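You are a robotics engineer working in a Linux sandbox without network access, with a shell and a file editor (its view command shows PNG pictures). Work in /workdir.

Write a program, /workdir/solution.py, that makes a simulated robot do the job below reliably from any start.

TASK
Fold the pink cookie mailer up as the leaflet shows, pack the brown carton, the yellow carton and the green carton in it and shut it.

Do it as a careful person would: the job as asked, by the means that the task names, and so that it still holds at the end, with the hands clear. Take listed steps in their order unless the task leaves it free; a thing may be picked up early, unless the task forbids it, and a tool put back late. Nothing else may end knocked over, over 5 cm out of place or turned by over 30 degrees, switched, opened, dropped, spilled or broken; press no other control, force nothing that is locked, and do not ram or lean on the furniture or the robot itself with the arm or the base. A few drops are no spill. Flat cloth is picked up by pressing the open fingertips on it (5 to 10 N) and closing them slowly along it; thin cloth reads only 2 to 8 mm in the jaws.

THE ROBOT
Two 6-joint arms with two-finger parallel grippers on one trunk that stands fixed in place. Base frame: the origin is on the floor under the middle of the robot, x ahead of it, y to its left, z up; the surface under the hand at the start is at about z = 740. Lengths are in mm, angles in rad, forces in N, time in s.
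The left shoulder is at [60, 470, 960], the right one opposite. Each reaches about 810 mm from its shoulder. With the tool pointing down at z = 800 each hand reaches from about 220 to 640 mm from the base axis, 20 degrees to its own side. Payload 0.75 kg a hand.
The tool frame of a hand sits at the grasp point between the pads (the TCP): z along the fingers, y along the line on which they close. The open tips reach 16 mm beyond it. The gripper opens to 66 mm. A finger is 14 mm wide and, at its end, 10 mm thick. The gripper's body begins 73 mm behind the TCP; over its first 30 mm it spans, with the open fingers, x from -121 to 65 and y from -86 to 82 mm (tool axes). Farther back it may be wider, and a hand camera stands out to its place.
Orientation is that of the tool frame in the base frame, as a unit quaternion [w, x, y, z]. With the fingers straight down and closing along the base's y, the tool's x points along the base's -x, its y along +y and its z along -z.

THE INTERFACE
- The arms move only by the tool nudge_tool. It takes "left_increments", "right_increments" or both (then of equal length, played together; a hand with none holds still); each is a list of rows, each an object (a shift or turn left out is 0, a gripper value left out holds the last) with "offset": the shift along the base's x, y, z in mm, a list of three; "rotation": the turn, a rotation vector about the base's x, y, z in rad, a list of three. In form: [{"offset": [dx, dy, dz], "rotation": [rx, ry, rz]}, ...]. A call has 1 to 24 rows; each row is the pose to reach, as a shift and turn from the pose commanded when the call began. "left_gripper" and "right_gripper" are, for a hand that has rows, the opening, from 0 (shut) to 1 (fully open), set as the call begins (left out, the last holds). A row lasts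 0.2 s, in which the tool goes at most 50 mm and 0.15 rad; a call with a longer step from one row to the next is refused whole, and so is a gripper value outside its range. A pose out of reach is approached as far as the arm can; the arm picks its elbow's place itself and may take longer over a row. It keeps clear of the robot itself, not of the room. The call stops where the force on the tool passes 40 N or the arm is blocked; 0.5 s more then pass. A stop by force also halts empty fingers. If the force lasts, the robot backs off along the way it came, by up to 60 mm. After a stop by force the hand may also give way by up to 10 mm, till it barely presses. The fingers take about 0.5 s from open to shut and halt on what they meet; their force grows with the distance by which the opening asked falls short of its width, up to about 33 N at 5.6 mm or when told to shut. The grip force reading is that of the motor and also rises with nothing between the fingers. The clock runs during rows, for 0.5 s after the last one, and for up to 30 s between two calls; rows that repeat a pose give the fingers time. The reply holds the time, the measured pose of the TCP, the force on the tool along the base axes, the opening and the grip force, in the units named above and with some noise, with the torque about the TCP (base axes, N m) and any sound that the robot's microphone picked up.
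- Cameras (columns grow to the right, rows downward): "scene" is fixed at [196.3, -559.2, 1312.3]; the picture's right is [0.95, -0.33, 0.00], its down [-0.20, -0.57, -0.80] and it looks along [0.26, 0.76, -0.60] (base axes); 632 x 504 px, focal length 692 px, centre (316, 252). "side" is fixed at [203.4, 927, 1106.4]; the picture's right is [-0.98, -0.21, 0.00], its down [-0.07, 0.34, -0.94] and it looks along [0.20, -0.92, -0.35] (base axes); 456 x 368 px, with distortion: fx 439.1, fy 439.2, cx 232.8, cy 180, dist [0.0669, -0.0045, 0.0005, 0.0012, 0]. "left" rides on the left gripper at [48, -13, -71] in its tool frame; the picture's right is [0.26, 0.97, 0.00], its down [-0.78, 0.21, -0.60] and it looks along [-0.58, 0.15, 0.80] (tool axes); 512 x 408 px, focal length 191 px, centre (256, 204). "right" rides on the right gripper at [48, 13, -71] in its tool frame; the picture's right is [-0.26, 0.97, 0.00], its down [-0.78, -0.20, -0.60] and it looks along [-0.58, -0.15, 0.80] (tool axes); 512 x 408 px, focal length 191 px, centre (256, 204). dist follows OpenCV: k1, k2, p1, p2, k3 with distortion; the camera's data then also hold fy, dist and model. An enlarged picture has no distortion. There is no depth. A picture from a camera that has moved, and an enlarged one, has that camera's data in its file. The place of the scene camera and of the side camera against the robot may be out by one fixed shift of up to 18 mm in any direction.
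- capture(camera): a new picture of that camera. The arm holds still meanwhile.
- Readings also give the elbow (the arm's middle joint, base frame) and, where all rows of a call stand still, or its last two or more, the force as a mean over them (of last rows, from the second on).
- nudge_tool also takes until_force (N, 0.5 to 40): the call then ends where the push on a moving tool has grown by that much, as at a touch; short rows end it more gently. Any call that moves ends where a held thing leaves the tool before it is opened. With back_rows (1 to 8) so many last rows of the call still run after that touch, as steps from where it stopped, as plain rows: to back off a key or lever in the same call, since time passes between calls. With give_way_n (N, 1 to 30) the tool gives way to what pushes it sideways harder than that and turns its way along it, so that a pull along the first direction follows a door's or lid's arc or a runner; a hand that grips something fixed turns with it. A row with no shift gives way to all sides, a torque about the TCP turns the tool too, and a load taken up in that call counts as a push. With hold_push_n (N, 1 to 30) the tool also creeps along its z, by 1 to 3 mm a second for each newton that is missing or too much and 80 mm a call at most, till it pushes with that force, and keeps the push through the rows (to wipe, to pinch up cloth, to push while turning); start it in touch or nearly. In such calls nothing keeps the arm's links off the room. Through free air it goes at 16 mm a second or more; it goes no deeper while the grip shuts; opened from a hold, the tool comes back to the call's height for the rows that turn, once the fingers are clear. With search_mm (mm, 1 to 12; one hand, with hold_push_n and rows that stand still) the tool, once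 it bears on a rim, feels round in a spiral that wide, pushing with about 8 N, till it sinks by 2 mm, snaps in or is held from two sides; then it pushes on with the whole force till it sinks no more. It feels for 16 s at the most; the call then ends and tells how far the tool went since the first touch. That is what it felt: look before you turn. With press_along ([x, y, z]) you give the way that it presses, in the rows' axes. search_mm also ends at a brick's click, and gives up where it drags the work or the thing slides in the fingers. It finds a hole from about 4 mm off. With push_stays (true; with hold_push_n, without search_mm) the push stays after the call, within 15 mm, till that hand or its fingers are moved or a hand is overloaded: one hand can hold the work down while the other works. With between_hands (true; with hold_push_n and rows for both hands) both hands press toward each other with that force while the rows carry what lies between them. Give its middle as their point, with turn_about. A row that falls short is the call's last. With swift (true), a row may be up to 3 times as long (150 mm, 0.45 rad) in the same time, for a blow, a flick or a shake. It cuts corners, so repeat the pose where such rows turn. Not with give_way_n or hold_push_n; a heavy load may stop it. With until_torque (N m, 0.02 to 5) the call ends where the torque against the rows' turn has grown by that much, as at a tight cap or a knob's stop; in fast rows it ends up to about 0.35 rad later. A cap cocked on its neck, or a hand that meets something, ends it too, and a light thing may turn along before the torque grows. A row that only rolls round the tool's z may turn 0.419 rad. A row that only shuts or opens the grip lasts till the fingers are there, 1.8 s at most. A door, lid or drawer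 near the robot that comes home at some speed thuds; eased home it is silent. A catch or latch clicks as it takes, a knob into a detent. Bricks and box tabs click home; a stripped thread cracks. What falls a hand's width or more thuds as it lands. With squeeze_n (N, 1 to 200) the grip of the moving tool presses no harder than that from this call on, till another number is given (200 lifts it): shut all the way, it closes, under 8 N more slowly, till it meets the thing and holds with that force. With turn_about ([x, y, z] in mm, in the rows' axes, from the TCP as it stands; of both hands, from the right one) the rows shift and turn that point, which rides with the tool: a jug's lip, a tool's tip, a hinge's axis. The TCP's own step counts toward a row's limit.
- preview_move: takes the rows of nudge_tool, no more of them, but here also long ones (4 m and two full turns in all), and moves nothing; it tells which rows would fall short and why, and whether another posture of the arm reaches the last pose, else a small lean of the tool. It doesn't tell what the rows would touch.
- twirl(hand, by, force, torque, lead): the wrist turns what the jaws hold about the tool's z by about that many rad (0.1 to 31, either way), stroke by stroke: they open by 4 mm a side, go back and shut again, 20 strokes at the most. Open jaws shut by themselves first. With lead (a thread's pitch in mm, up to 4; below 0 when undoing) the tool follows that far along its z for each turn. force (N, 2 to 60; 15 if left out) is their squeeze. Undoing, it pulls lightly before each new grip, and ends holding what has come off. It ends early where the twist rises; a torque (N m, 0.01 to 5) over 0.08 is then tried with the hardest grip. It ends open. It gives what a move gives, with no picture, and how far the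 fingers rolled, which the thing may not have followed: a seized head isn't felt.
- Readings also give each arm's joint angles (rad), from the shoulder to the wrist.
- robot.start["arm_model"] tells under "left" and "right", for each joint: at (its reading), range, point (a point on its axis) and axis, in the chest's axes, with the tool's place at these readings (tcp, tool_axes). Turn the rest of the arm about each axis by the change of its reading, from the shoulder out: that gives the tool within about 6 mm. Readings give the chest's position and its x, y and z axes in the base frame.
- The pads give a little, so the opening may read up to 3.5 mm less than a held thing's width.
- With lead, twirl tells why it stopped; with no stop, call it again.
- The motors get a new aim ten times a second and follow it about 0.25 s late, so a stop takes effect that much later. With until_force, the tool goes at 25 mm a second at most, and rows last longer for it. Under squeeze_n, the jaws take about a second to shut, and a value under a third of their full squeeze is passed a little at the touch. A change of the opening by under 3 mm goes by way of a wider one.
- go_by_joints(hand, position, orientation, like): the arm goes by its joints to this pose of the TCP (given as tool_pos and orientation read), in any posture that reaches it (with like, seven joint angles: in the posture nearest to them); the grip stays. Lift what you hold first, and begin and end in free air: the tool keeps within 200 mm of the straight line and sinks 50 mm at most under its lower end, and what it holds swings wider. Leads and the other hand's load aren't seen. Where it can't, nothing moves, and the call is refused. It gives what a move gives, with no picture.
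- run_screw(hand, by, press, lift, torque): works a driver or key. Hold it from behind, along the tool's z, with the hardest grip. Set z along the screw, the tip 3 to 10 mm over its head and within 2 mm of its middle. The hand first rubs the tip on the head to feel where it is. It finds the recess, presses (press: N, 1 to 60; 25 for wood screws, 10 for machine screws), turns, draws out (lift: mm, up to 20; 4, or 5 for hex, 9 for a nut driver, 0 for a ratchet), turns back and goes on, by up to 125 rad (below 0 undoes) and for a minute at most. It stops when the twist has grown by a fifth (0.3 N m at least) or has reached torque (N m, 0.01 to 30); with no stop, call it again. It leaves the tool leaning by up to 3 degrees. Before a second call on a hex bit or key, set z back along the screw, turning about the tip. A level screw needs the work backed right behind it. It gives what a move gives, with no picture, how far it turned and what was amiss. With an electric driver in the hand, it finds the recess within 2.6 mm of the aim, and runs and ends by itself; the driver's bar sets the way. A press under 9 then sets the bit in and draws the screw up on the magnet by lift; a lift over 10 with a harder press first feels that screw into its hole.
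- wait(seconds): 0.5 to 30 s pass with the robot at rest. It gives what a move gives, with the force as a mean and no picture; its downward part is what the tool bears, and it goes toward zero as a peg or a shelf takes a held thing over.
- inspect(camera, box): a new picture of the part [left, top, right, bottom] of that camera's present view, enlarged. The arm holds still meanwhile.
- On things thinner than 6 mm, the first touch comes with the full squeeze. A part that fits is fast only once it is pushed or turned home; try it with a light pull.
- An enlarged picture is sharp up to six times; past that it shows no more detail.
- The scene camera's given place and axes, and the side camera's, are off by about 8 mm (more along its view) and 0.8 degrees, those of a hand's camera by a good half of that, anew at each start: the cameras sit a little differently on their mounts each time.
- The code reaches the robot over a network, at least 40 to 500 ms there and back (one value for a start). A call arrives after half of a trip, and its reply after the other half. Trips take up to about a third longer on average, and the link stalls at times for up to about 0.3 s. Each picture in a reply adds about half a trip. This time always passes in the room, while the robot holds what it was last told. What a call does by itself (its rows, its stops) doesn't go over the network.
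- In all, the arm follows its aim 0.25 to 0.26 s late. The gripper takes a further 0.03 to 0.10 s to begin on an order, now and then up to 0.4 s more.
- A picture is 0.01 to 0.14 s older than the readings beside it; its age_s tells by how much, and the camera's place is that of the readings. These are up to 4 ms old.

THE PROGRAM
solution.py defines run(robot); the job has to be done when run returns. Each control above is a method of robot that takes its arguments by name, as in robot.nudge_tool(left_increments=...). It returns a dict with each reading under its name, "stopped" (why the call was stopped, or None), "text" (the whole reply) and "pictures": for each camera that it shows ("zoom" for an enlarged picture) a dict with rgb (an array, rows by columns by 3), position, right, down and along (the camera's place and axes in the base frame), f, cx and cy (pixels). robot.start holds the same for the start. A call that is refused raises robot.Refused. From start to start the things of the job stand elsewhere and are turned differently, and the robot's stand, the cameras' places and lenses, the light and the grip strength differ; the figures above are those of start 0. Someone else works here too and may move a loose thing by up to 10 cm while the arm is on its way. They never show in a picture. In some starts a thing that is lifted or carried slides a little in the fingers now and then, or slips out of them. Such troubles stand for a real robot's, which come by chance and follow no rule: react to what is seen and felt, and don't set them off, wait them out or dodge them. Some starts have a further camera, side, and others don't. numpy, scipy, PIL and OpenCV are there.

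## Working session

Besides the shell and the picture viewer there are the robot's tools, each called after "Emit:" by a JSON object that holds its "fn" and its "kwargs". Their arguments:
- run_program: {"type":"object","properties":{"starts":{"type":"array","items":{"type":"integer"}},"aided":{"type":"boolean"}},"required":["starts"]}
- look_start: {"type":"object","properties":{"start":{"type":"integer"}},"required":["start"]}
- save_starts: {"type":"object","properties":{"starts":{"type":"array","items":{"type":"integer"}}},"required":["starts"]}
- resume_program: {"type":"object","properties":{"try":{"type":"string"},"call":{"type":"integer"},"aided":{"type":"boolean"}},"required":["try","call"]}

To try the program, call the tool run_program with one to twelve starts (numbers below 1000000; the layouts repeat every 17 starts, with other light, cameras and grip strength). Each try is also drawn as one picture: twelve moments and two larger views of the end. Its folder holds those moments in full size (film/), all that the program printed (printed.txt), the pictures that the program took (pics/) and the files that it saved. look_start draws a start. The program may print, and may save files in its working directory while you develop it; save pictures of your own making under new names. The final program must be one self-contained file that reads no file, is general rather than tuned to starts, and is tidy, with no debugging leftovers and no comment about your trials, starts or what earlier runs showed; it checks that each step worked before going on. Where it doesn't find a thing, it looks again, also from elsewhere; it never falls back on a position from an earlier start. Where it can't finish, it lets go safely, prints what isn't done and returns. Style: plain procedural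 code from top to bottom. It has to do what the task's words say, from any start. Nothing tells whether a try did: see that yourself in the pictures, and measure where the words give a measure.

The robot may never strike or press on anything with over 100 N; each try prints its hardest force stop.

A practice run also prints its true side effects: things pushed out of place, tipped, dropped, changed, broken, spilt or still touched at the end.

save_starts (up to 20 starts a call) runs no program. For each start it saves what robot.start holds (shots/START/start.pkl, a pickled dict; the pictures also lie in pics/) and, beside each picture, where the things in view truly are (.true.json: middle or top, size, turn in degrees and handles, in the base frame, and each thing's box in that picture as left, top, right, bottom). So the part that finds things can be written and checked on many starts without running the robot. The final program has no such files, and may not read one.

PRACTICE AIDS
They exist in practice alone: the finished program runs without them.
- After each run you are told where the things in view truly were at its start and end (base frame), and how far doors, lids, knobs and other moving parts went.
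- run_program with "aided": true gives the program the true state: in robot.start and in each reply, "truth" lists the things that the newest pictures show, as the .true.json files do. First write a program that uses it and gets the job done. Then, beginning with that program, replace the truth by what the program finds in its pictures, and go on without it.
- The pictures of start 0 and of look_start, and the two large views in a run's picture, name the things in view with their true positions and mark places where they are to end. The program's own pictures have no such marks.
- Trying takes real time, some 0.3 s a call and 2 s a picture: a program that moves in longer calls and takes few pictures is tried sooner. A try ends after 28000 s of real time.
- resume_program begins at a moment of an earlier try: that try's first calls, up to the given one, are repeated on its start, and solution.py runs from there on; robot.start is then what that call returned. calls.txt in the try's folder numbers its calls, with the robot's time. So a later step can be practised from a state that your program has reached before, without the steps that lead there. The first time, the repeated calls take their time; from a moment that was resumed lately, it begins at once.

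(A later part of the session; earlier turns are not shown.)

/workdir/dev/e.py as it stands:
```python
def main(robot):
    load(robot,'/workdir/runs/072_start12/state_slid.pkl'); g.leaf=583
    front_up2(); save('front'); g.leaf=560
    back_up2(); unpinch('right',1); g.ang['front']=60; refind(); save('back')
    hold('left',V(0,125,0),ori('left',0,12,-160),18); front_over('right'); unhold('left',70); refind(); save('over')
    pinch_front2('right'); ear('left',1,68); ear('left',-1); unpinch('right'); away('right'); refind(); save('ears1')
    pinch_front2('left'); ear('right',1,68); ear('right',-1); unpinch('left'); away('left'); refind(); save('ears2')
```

Emit:
{"fn": "resume_program", "kwargs": {"try": "072_start12", "call": 54, "aided": true}}

```text
start 12: the program ran to its end; ended at 488 s after 119 calls; force stops 0; side effects: none; picture: runs/075_start12/film.png
truly, at the start (base frame, mm): pink cookie mailer middle [359.0, 110.0, 741.0], turned -81.0 degrees; brown carton middle [499.0, -126.0, 754.0], turned -180.0 degrees; pink cookie mailer inside top [363.0, 111.0, 743.0], turned -81.0 degrees; yellow carton middle [381.0, -163.0, 754.0], turned 39.0 degrees; green carton middle [273.0, -218.0, 754.0], turned 24.0 degrees; orange star disc middle [368.0, -436.0, 760.0], turned -90.0 degrees; blue clover disc middle [448.0, -436.0, 760.0], turned -90.0 degrees; pink cookie mailer right inner wall middle [386.0, -74.0, 741.0], turned to -0.0 degrees (shut 90.0, open 0.0); wooden disc rest middle [368.0, -436.0, 749.0], turned -90.0 degrees; yellow flower disc middle [288.0, -436.0, 760.0], turned -90.0 degrees; pink cookie mailer right wall top middle [382.0, -43.0, 741.0], turned to -0.0 degrees (shut 90.0, open 0.0); pink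 cookie mailer front wall middle [279.0, 99.0, 741.0], turned to 0.0 degrees (shut 90.0, open 0.0); red press knob middle [543.0, -436.0, 754.0], turned -90.0 degrees; pink cookie mailer left front ear middle [264.0, 210.0, 741.0], turned to -0.0 degrees (shut 90.0, open 0.0); pink cookie mailer right outer wall middle [377.0, -11.0, 741.0], turned to -0.0 degrees (shut 90.0, open 0.0); pink cookie mailer right front ear middle [297.0, -12.0, 741.0], turned to -0.0 degrees (shut 90.0, open 0.0)
truly, at the end (base frame, mm): pink cookie mailer middle [392.0, 24.0, 741.0], turned -81.0 degrees; brown carton middle [490.0, -95.0, 754.0], turned -169.0 degrees; pink cookie mailer inside top [396.0, 25.0, 743.0], turned -81.0 degrees; yellow carton middle [506.0, -195.0, 754.0], turned 18.0 degrees; green carton middle [269.0, -228.0, 754.0], turned 32.0 degrees; pink cookie mailer right inner wall middle [421.0, -160.0, 742.0], turned to 0.2 degrees (shut 90.0, open 0.0); pink cookie mailer right wall top middle [416.0, -129.0, 742.0], turned to 0.1 degrees (shut 90.0, open 0.0); pink cookie mailer right front ear middle [376.0, -71.0, 770.0], turned to 86.0 degrees (shut 90.0, open 0.0); pink cookie mailer right outer wall middle [411.0, -97.0, 742.0], turned to 0.1 degrees (shut 90.0, open 0.0); pink cookie mailer left front ear middle [348.0, 110.0, 770.0], turned to 86.1 degrees (shut 90.0, open 0.0); pink cookie mailer right back ear middle [445.0, -60.0, 775.0], turned to 86.1 degrees (shut 90.0, open 0.0); pink cookie mailer left inner wall middle [363.0, 208.0, 742.0], turned to -0.1 degrees (shut 90.0, open 0.0); pink cookie mailer left wall top middle [368.0, 177.0, 742.0], turned to 0.5 degrees (shut 90.0, open 0.0); pink cookie mailer right lid wing middle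 [496.0, -64.0, 843.0], turned to -0.3 degrees (shut 90.0, open 0.0); pink cookie mailer left outer wall middle [373.0, 145.0, 742.0], turned to 0.1 degrees (shut 90.0, open 0.0); pink cookie mailer left lid wing middle [463.0, 140.0, 843.0], turned to 0.7 degrees (shut 90.0, open 0.0)
truly, parts that move: pink cookie mailer right inner wall turns from 90 (shut) to 0 (open) degrees: -0 at the start, -0 to 0.2 on the way, 0.2 at the end; pink cookie mailer right wall top turns from 90 (shut) to 0 (open) degrees: -0 at the start, -0.2 to 0.2 on the way, 0.1 at the end; pink cookie mailer front wall turns from 90 (shut) to 0 (open) degrees: 0 at the start, -7.5 to 146.8 on the way, 88.1 at the end; pink cookie mailer left front ear turns from 90 (shut) to 0 (open) degrees: -0 at the start, -24.4 to 146.8 on the way, 86.1 at the end; pink cookie mailer right outer wall turns from 90 (shut) to 0 (open) degrees: -0 at the start, -0.3 to 0.7 on the way, 0.1 at the end; pink cookie mailer right front ear turns from 90 (shut) to 0 (open) degrees: -0 at the start, -24.4 to 146.4 on the way, 86 at the end; pink cookie mailer left outer wall turns from 90 (shut) to 0 (open) degrees: 0 at the start, 0 to 0.6 on the way, 0.1 at the end; pink cookie mailer left wall top turns from 90 (shut) to 0 (open) degrees: 0.6 at the start, 0.2 to 0.6 on the way, 0.5 at the end

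78 pinched r tip [-47.5 -62.2  27.9] err [ 3.8 -0.2 -0.4] F [10.6  6.  -2.3] w 2.7 32.6 
grip 22.924656164236943
84  ANG fw=90 [313.0, 163.0, 741.0] 28.0 0
SAVED front call 84 t 210.8
89 turned ANG fw=102 [279.0, 32.0, 744.0] -12.0 2
92 hold l tip [89.8 62.7  5.8] err [-0.4 -0.5 -3.1] F [ 4.1 -4.1 13.7] w 0.4 26.2 
95 rear 90 ANG bw=86 fw=20 [327.0, 20.0, 793.0] -11.0 86
95  r tip [ 53.3 -60.6 125.5] err [-4.   1.4 -0.8] F [-5.7 -1.6 12.6] w 2.8 32.5 
99  r tip [131.9 -61.5  93.4] err [-1.9  0.5 -2.8] F [-3.1 -4.9  6.2] w 2.7 33.1 
101 waited ANG bw=135 fw=-8 [359.0, 11.0, 778.0] -13.0 135
107 front over ANG bw=63 fw=118 [368.0, 22.0, 742.0] 1.0 0
112  ANG bw=65 fw=61 [370.0, 22.0, 741.0] 1.0 0
SAVED back call 112 t 296.4
115 hold l tip [ -4.7 114.1   4.1] err [-1.4  0.3 -1.5] F [ 3.2 -4.8 15. ] w 0.4 25.6 
119 over ANG bw=65 fw=141 lfe=-9 rfe=-7 [386.0, 26.0, 741.0] 9.0 0
119  r tip [-12.3 -29.8  24.6] err [-2.3  0.2  4.3] F [-10.5  -9.9  14.6] w 0.1 25.1 
123 front ANG bw=65 fw=88 lfe=-6 rfe=-11 [388.0, 26.0, 741.0] 10.0 0
126  ANG bw=65 fw=88 lfe=-6 rfe=-11 [389.0, 25.0, 742.0] 10.0 0
SAVED over call 126 t 356.9
131 pinched r tip [-52.9 -56.1  26.4] err [ 0.1 -1.1 -1.6] F [-1.  -1.6  3.2] w 2.3 33.1 
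135 ear in ANG bw=72 fw=91 lbe=145 lfe=-6 rfe=-11 [393.0, 22.0, 741.0] 8.0 0
135  l tip [42.4 71.9 30. ] err [ 3.7  1.  -0.4] F [-2.1  6.3  2.1] w 0.4 26.1 
138 ear out ANG bw=71 fw=91 lbe=85 lfe=-6? rfe=-11 [392.0, 23.0, 741.0] 8.0 0
142 ear in ANG bw=71 fw=91 lbe=85 lfe=146 rfe=-11 [392.0, 23.0, 742.0] 9.0 0
142  l tip [-26.9  69.6  22.9] err [-1.5 -1.3  0.7] F [-1.6  6.5  1.3] w 0.4 26.1 
145 ear out ANG bw=71 fw=91 lbe=85? lfe=86 rfe=-11 [391.0, 23.0, 741.0] 9.0 0
149  ANG bw=71? fw=88? lbe=85 lfe=86 rfe=-11 [391.0, 23.0, 741.0] 9.0 0
SAVED ears1 call 149 t 420.1
154 pinched l tip [-53.3  54.8  27.7] err [-0.2 -0.2 -0.3] F [-0.2 -0.9  7.6] w 2.7 32.5 
159 ear in ANG bw=73 fw=91 lbe=85 lfe=86 rbe=146 rfe=-11 [394.0, 26.0, 741.0] 10.0 0
159  r tip [ 41.5 -73.9  29.2] err [ 2.8 -3.  -1.1] F [-4.8 -5.2  3.1] w 0.0 25.5 
162 ear out ANG bw=70 fw=90 lbe=85 lfe=86 rbe=86 rfe=-11? [393.0, 25.0, 742.0] 10.0 0
166 ear in ANG bw=70 fw=90 lbe=85 lfe=86 rbe=86 rfe=146 [392.0, 24.0, 742.0] 9.0 0
166  r tip [-26.8 -71.4  21.2] err [-1.3 -0.4 -1. ] F [-3.  -6.2  2.5] w 0.0 25.7 
169 ear out ANG bw=70 fw=90 lbe=85 lfe=86 rbe=86? rfe=86 [392.0, 24.0, 742.0] 9.0 0
173  ANG bw=70? fw=88? lbe=85? lfe=86 rbe=86 rfe=86 [392.0, 24.0, 741.0] 9.0 0
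SAVED ears2 call 173 t 487.4
```

```bash
cd /workdir; sed -n '/^def main/,$p' runs/066_start12/solution.py; cut -c1-150 runs/066_start12/printed.txt | tail -22; grep -h -E "ANG" runs/065_start12/printed.txt | cut -c1-130 | tail -22
```

```text
def main(robot):
    load(robot,'/workdir/runs/065_start12/state_pressed.pkl'); g.tolerate=1; g.leaf=630; g.ang={'front':90,'fearL':90,'outerL':90,'topL':70,'innerL':108}
    h='left'; R=lean(90,0,-180+12); R=lean(90,0,-180)
    def rep(t): r=zoom('right',(0,86,3),22); x=extra(r); cap('scene'); print(t,fine('left outer wall','left wall top','left inner wall','front wall'),at(h,V(0,0,14)),g.B[1].T@force(h),g.r[h+'_grip_width'],x[:80])
    go(h,C(V(0,89,90),R),grip=40); go(h,C(V(0,89,30),R),step=10); settle(h); rep('around')
    go(h,C(V(0,89,30),R),grip=0,free=False,squeeze_n=12); rep('light')
    for f in (5,10,16):
        go(h,C(V(0,89,28),R,f=-Z*f),step=3,free=False); rep('press %d'%f)
    go(h,C(V(0,89,22),R),grip=30,free=False,squeeze_n=200); rep('off')
    go(h,C(V(0,89,30),R)); go(h,C(V(0,89,30),R),grip=0,free=False); rep('hard')
    for f in (8,16,26):
        go(h,C(V(0,89,28),R,f=-Z*f),step=3,free=False); rep('press %d'%f)
    go(h,C(V(0,89,28),R),grip=30,free=False); rep('off')
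around low=89.7 lwt=70.2 liw=107.5 fw=89.2 [ 0.9 88.5 30.5] [-4.5  3.5  1. ] 39.7 12.80 times; it has an f, cx and cy of its own
light low=90.0 lwt=69.6 liw=110.4 fw=85.9 [ 2.6 88.4 31.5] [-0.6  1.3  2.8] 8.8 12.75 times; it has an f, cx and cy of its own
   > heard: click
press 5 low=89.6 lwt=81.0 liw=99.4 fw=85.6 [ 2.5 88.4 29.8] [ 1.8 -2.2 14.8] 9.3 12.75 times; it has an f, cx and cy of its own
press 10 low=89.6 lwt=81.8 liw=98.6 fw=85.6 [ 2.  88.8 28.9] [ 4.4 -3.1 17. ] 9.4 12.75 times; it has an f, cx and cy of its own
press 16 low=89.6 lwt=82.9 liw=97.5 fw=85.6 [ 2.  89.  28.2] [ 4.7 -3.6 17.2] 9.3 12.75 times; it has an f, cx and cy of its own
off low=89.5 lwt=82.8 liw=96.4 fw=85.6 [ 3.4 88.  24.1] [-0.7 -0.5 -2. ] 30.3 12.75 times; it has an f, cx and cy of its own
hard low=89.6 lwt=83.1 liw=97.3 fw=85.6 [ 1.1 89.  31.4] [ 1.9 -0.8  0.8] 8.8 13.13 times; it has an f, cx and cy of its own
press 8 low=89.6 lwt=83.1 liw=97.3 fw=85.5 [-0.  89.4 30.9] [ 0.7  0.4 18.1] 8.8 13.13 times; it has an f, cx and cy of its own
press 16 low=89.6 lwt=83.2 liw=97.3 fw=85.5 [ 0.3 89.2 31.4] [ 1.1  2.1 25.7] 8.8 12.75 times; it has an f, cx and cy of its own
press 26 low=89.6 lwt=85.2 liw=95.2 fw=85.5 [ 0.2 89.2 31.1] [ 5.  -1.7 33.9] 8.9 12.75 times; it has an f, cx and cy of its own
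off low=89.5 lwt=85.1 liw=94.1 fw=85.5 [ 1.  87.3 28.4] [-1.1  1.3 -3.9] 29.6 12.75 times; it has an f, cx and cy of its own
```

```bash
cd /workdir/dev; ls; wc -l lib3.py model.py vis1.py cal2.py coll.py ex.py st.py st2.py e.py; cat lib3.py
```

```text
an.py
an10.py
an11.py
an12.py
an13.py
an14.py
an2.py
an3.py
an4.py
an5.py
an6.py
an7.py
an8.py
an9.py
cal.pkl
cal2.py
chk.py
coll.py
e.py
ex.py
fit0.py
geo.py
lib0.py
lib1.py
lib2.py
lib3.py
m2.py
mk.sh
mock.py
model.py
o1.py
o2.py
opt.py
outl.py
sh.sh
sheet.py
st.py
st2.py
top.py
top2.py
util.py
vis1.py
  187 lib3.py
   48 model.py
   64 vis1.py
   70 cal2.py
   66 coll.py
  113 ex.py
   65 st.py
   73 st2.py
    7 e.py
  693 total
import math, pickle, time
import cv2
import numpy as np
from scipy.optimize import least_squares
from scipy.spatial.transform import Rotation as Rot
np.set_printoptions(precision=1, suppress=True, linewidth=200)
DOWN=np.diag([-1.,1.,-1.]); H2=('left','right'); SIDE={'left':1,'right':-1}; OTHER={'left':'right','right':'left'}
def V(*a): return np.array(a,float)
def rv(v):
    x,y,z=v; a=math.sqrt(x*x+y*y+z*z)+1e-12; K=np.array([[0,-z,y],[z,0,-x],[-y,x,0]])/a
    return np.eye(3)+math.sin(a)*K+(1-math.cos(a))*K@K
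def rx(d): return rv([math.radians(d),0,0])
def ry(d): return rv([0,math.radians(d),0])
def rz(d): return rv([0,0,math.radians(d)])
def q2R(q): return Rot.from_quat([q[1],q[2],q[3],q[0]]).as_matrix()
def lg(R): return Rot.from_matrix(R).as_rotvec()
def norm(v): return float(np.linalg.norm(v))
def sin(d): return math.sin(math.radians(d))
def cos(d): return math.cos(math.radians(d))
class G: pass
g=G()
JI=[0,1,3,4,5,6]
FR=V(3.2,8.3,7.3,3.5,4.3,3)*1e-3; SAG=V(0,3.1,2.6,14,9,0)*1e-3
def fk(h,q,jac=False):
    at,axes,points,tcp,T=g.arm[h]
    R=np.eye(3); t=V(0,0,960); ax=[];pt=[]
    for a,w,o in zip(q-at,axes,points):
        ax.append(R@w); pt.append(R@o+t); Q=rv(w*a); t=t+R@(o-Q@o); R=R@Q
    p=R@tcp+t
    if jac=='weight':
        R=R@T; c=np.array([(pt[1]+pt[2])/2,(pt[2]+pt[3])/2,(pt[3]+pt[4])/2,pt[5],p+R@V(-12,0,-115)]); m=V(.8,.35,.4,.12,.55)*9.81e-3
        return np.array([0]+[(ax[j][0]*(c[j-1:,1]-pt[j][1])-ax[j][1]*(c[j-1:,0]-pt[j][0]))@m[j-1:] for j in range(1,6)])
    if jac: return p,R@T,np.vstack([np.cross(ax,p-np.array(pt)).T,np.array(ax).T])
    return p,R@T
def ik(h,p,R,q):
    q=np.array(q,float)
    for _ in range(40):
        a,T,J=fk(h,q,True); e=np.r_[p-a,200*lg(R@T.T)]; J[3:]*=200
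        if norm(e)<.02: break
        d=np.linalg.solve(J.T@J+np.eye(6)*10,J.T@e); q+=d*min(1,.4/np.abs(d).max())
    return q
def tfk(h,q,k=None):
    k=g.k[h] if k is None else k; p,R=fk(h,q+k[:6]); return p+k[12:15],R
def tik(h,p,R,q): k=g.k[h]; return ik(h,p-k[12:15],R,q+k[:6])-k[:6]
def read(h): return np.array(g.r[h+'_tool_pos'],float),q2R(g.r[h+'_orientation'])
def jq(h): return np.array(g.r[h+'_joint angles'])[JI]
def meas(h): return tfk(h,jq(h))
def force(h): return np.array(g.r[h+'_contact_force'])
def cam_axes(c): return np.array([c['right'],c['down'],c['along']])
def init(robot):
    g.robot=robot; g.T={}; g.n=0
    upd(robot.start); g.arm={}; g.range={}; g.mount={}
    g.cams={k:{a:b for a,b in v.items() if a!='rgb'}|{'shape':v['rgb'].shape} for k,v in robot.start['pictures'].items()}
    for h in H2:
        m=robot.start['arm_model'][h]; ax=np.array(m['axis'])[JI]; U,_,W=np.linalg.svd(np.array(m['tool_axes']).T)
        g.arm[h]=(np.array(m['at'])[JI],ax/np.linalg.norm(ax,axis=1)[:,None],np.array(m['point'])[JI],np.array(m['tcp']),U@W)
        g.range[h]=np.array(m['range'])[JI]; p,R=read(h); c=g.cams[h]; g.mount[h]=(R.T@(c['position']-p),cam_axes(c)@R)
    g.k={h:np.zeros(15) for h in H2}
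    g.cmd={h:read(h) for h in H2}; g.aim=dict(g.cmd); g.q={h:jq(h) for h in H2}
    g.log=[]; g.off={h:V(0,0,1) for h in H2}; g.f={h:NOF for h in H2}; g.bend={h:np.zeros(6) for h in H2}; g.s={h:np.zeros(6) for h in H2}; g.w={h:66. for h in H2}
def save(tag):
    d={k:v for k,v in g.__dict__.items() if k not in('robot','r','ang_path')}
    pickle.dump(d,open('state_%s.pkl'%tag,'wb')); print('SAVED',tag,'call',g.n,'t',g.r['t'])
def load(robot,path):
    g.robot=robot; g.off={h:V(0,0,1) for h in H2}; g.f={h:NOF for h in H2}; g.bend={h:np.zeros(6) for h in H2}; g.__dict__.update(pickle.load(open(path,'rb'))); g.log=[]; upd(robot.start)
def call(name,**kw):
    r=getattr(g.robot,name)(**kw); g.n+=1; return upd(r)
def upd(r):
    if 'left_tool_pos' in r: g.r=r
    for x in r.get('truth') or []: g.T[x['name'].replace('pink cookie mailer ','')]=x|{'n':g.n}
    return r
def tip(h,side=0):
    p,R=meas(h); return p+R@V(0,side*g.r[h+'_grip_width']/2,14)
def tob(P): return (P-g.B[0])@g.B[1]
def tow(P): return np.asarray(P,float)@g.B[1].T+g.B[0]
def show(h,tag='',side=0):
    p,R=meas(h); cp,cR=g.aim[h]
    print(g.n,tag,h[0],'tip',tob(tip(h,side)),'err',g.B[1].T@(p-cp),'F',g.B[1].T@force(h),'w',g.r[h+'_grip_width'],g.r[h+'_grasp_force'],(g.r['stopped'] or '')[:90])
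def short(k): return ''.join(w[0] for w in k.split()) if k!='lid' else k
def angles(tag=''):
    m=g.T['pink cookie mailer']
    print(g.n,tag,'ANG',' '.join('%s=%.0f%s'%(short(k),v['now'],'' if v['n']>=g.n-1 else '?') for k,v in sorted(g.T.items()) if 'now' in v and abs(v['now'])>2.5),m['centre'],m['yaw']+90,m['tilt'])
def frame():
    m=g.T['pink cookie mailer']; d=getattr(g,'dB',(V(0,0,0),0)); g.B=(V(*m['centre'][:2],740)+d[0],rz(m['yaw']+90+d[1]))
def slack(h,q):
    """how far the command lies ahead of the joints: by weight, and either way by friction"""
    tau=fk(h,q,'weight'); return SAG*tau,FR+V(0,1.6e-3*abs(tau[1]),0,0,0,0)
def sync(h,goal):
    q=solve(h,*goal); p,R=fk(h,q+slack(h,q)[0]); x,y,z,w=Rot.from_matrix(R).as_quat()
    call('go_by_joints',hand=h,position=p.tolist(),orientation=[w,x,y,z],like=np.insert(q,2,0).tolist())
    g.cmd[h]=(p,R); g.aim[h]=goal; g.q[h]=jq(h); g.s[h]=np.clip((q-jq(h))/slack(h,q)[1],-1,1)
GIVE=V(8,3.5,3.5,8,6.5,15)*1e-6
NOF=np.zeros(3)
def full(w): return w if len(w)==3 else (*w,NOF)
def rows(ps,grip=None,free=True,**kw):
    """ps: hand -> list of (true place, axes, force to exert)."""
    n=max(len(v) for v in ps.values()); C={}; speed={}; moved={}
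    for h,v in ps.items():
        C[h]=[]; q=g.q[h]; s=g.s[h]; run=np.zeros(6); v=[full(w) for w in v]; bent=q+g.bend[h]
        for p,R,f in v+[v[-1]]*(n-len(v)):
            q=tik(h,p+g.off[h],R,q); J=fk(h,q,True)[2]; g.bend[h]=GIVE*(J.T@np.r_[f,np.cross(R[:,2]*14,f)])
            dq=q+g.bend[h]-bent; bent=bent+dq; s=np.clip(s+dq/.0015,-1,1); a,d=slack(h,q)
            C[h].append(fk(h,bent+a+d*s)); run=np.where(run*dq>=0,run+dq,dq)
        g.q[h]=q; g.s[h]=s; g.aim[h]=v[-1][:2]; g.f[h]=v[-1][2]; speed[h]=np.abs(dq).max(); moved[h]=abs(run)>.002
    D={h:[] for h in C}
    for i in range(n):
        a={h:(C[h][i-1] if i else g.cmd[h],C[h][i]) for h in C}; m=max(len(line(*a[h],48,.145)) for h in C)
        for h in C: D[h]+=line(*a[h],n=m)
    C=D
    for i in range(0,len(C[h]),24):
        a={}
        for h,v in C.items():
            v=v[i:i+24]; p0,R0=g.cmd[h]
            a[h+'_increments']=[{'offset':(p-p0).tolist(),'rotation':lg(R@R0.T).tolist()} for p,R,_ in v]
            if grip and h in grip: a[h+'_gripper']=grip[h]/66; g.w[h]=grip[h]
            g.cmd[h]=v[-1][:2]
        r=call('nudge_tool',**a,**kw)
        x=extra(r)
        if x: print('   >',x[:300])
        if r['stopped']:
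            for h in H2: g.cmd[h]=read(h); g.aim[h]=meas(h); g.q[h]=jq(h); g.s[h]=np.zeros(6); g.bend[h]=np.zeros(6); g.f[h]=NOF
            if 'until_force' not in kw and not getattr(g,'tolerate',0): raise SystemError(r['stopped'])
            return r
    for h in ps:
        fr=(free is True or bool(free and h in free)) and not g.f[h].any()
        g.log.append((g.n,h,fr,g.q[h],jq(h),g.s[h],speed[h],moved[h],g.off[h].copy(),np.r_[force(h),g.r[h+'_wrist_torque']]))
        if fr and speed[h]<.02 and moved[h][:3].any(): g.off[h]=np.clip(g.off[h]+.5*np.clip(g.aim[h][0]-meas(h)[0],-4,4),-12,12)
    return r
def line(a,b,step=30,turn=.11,n=None):
    a,b=full(a),full(b); w=lg(b[1]@a[1].T); n=n or max(1,math.ceil((norm(b[0]-a[0])+norm(b[2]-a[2])*.7)/step),math.ceil(norm(w)/turn))
    return [(a[0]+(b[0]-a[0])*k/n,rv(w*k/n)@a[1],a[2]+(b[2]-a[2])*k/n) for k in range(1,n+1)]
def path(h,wps,step=30):
    out=[];a=(*g.aim[h],g.f[h])
    for b in wps: out+=line(a,b,step); a=b
    return out
def P(h,t,R,side=0,w=None):
    """TCP pose that puts a fingertip at t (box frame), R in the box frame"""
    R=g.B[1]@R; w=g.w[h] if w is None else w
    return tow(t)-R@V(0,side*w/2,14),R
def go(h,wps,step=30,grip=None,**kw):
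    if isinstance(wps,tuple): wps=[wps]
    return rows({h:path(h,wps,step)},None if grip is None else {h:grip},**kw)
def go2(l,r,step=30,grip=None,**kw):
    if isinstance(l,tuple): l=[l]
    if isinstance(r,tuple): r=[r]
    return rows({'left':path('left',l,step),'right':path('right',r,step)},grip,**kw)
def settle(h,tol=1.,n=3):
    for _ in range(n):
        if norm(meas(h)[0]-g.aim[h][0])<tol: break
        g.off[h]=g.off[h]+.7*(g.aim[h][0]-meas(h)[0]); rows({h:[g.aim[h]]},free=False)
def proj(c,P):
    d=np.asarray(P,float)-c['position']; z=d@c['along']
    return np.stack([c['cx']+c['f']*(d@c['right'])/z,c['cy']+c['f']*(d@c['down'])/z],-1)
def zoom(cam,t,mm=100):
    X=tow(t); c=g.cams[cam]
    if cam in H2: c=hand_cam(cam,jq(cam),c,g.k[cam])
    q=proj(c,X); s=mm*c['f']/((X-c['position'])@c['along']); H,W=c['shape'][:2]
    b=[max(0,q[0]-s),max(0,q[1]-s*.8),min(W,q[0]+s),min(H,q[1]+s*.8)]
    return call('inspect',camera=cam,box=[int(x) for x in b])
def look(tag='',t=(0,0,30),mm=200,cam='scene'):
    zoom(cam,t,mm); angles(tag)
def cap(cam): return call('capture',camera=cam)
def run(robot):
    try: main(robot); pickle.dump((g.arm,g.log),open('log.pkl','wb'))
    except SystemError as e:
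        print('ABORT',e); [show(h) for h in H2]; look('abort')
def extra(r): return ' | '.join(l for l in r['text'].split('\n') if l and not l.startswith(('t:','left_','right_','chest','left joints','right joints','stops so')))
def resync(h):
    q=jq(h); g.q[h]=q; g.aim[h]=meas(h); a,f=slack(h,q); g.cmd[h]=fk(h,q+a+f*g.s[h])
def hand_cam(h,q,c,k):
    """the hand camera's true place for joint readings q under the corrections k"""
    p,R=tfk(h,q,k); m,A=g.mount[h]; A=A@rv(k[9:12]).T@R.T
    return dict(c,position=p+R@(m+k[6:9]),right=A[0],down=A[1],along=A[2])
def solve(h,p,R,f=None):
    """joint readings for a true pose, wrist unflipped, inside the ranges; None if there are none"""
    rg=g.range[h]; d=p-V(60,SIDE[h]*470,0); a=math.atan2(d[1],d[0])
    for q in (g.q[h],tik(h,p,DOWN,g.q[h]*V(1,1,1,0,0,0)+V(0,0,0,0,1.3,g.q[h][0]))):
        q=tik(h,p,R,q)
        if q[4]<0: q=tik(h,p,R,q*V(1,1,1,1,-1,1)+V(0,0,0,math.pi,0,math.pi))
        q=(q+math.pi)%(2*math.pi)-math.pi
        if norm(tfk(h,q)[0]-p)<.2 and (q>rg[:,0]+.08).all() and (q<rg[:,1]-.08).all() and q[2]>.25 and q[4]>0: return q
def jpath(h,goal,q0=None):
    q0=g.q[h] if q0 is None else q0; q=solve(h,*goal)
    if q is None: raise SystemError('out of reach %s %s'%(h,goal[0]))
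    n=max(1,math.ceil(np.abs((q-q0)*V(1.6,1.6,1.3,1,1,1)).max()/.12))
    return [tfk(h,q0+(q-q0)*k/n) for k in range(1,n+1)]
def goj(h,goal,grip=None): return rows({h:jpath(h,goal)},None if grip is None else {h:grip})
```

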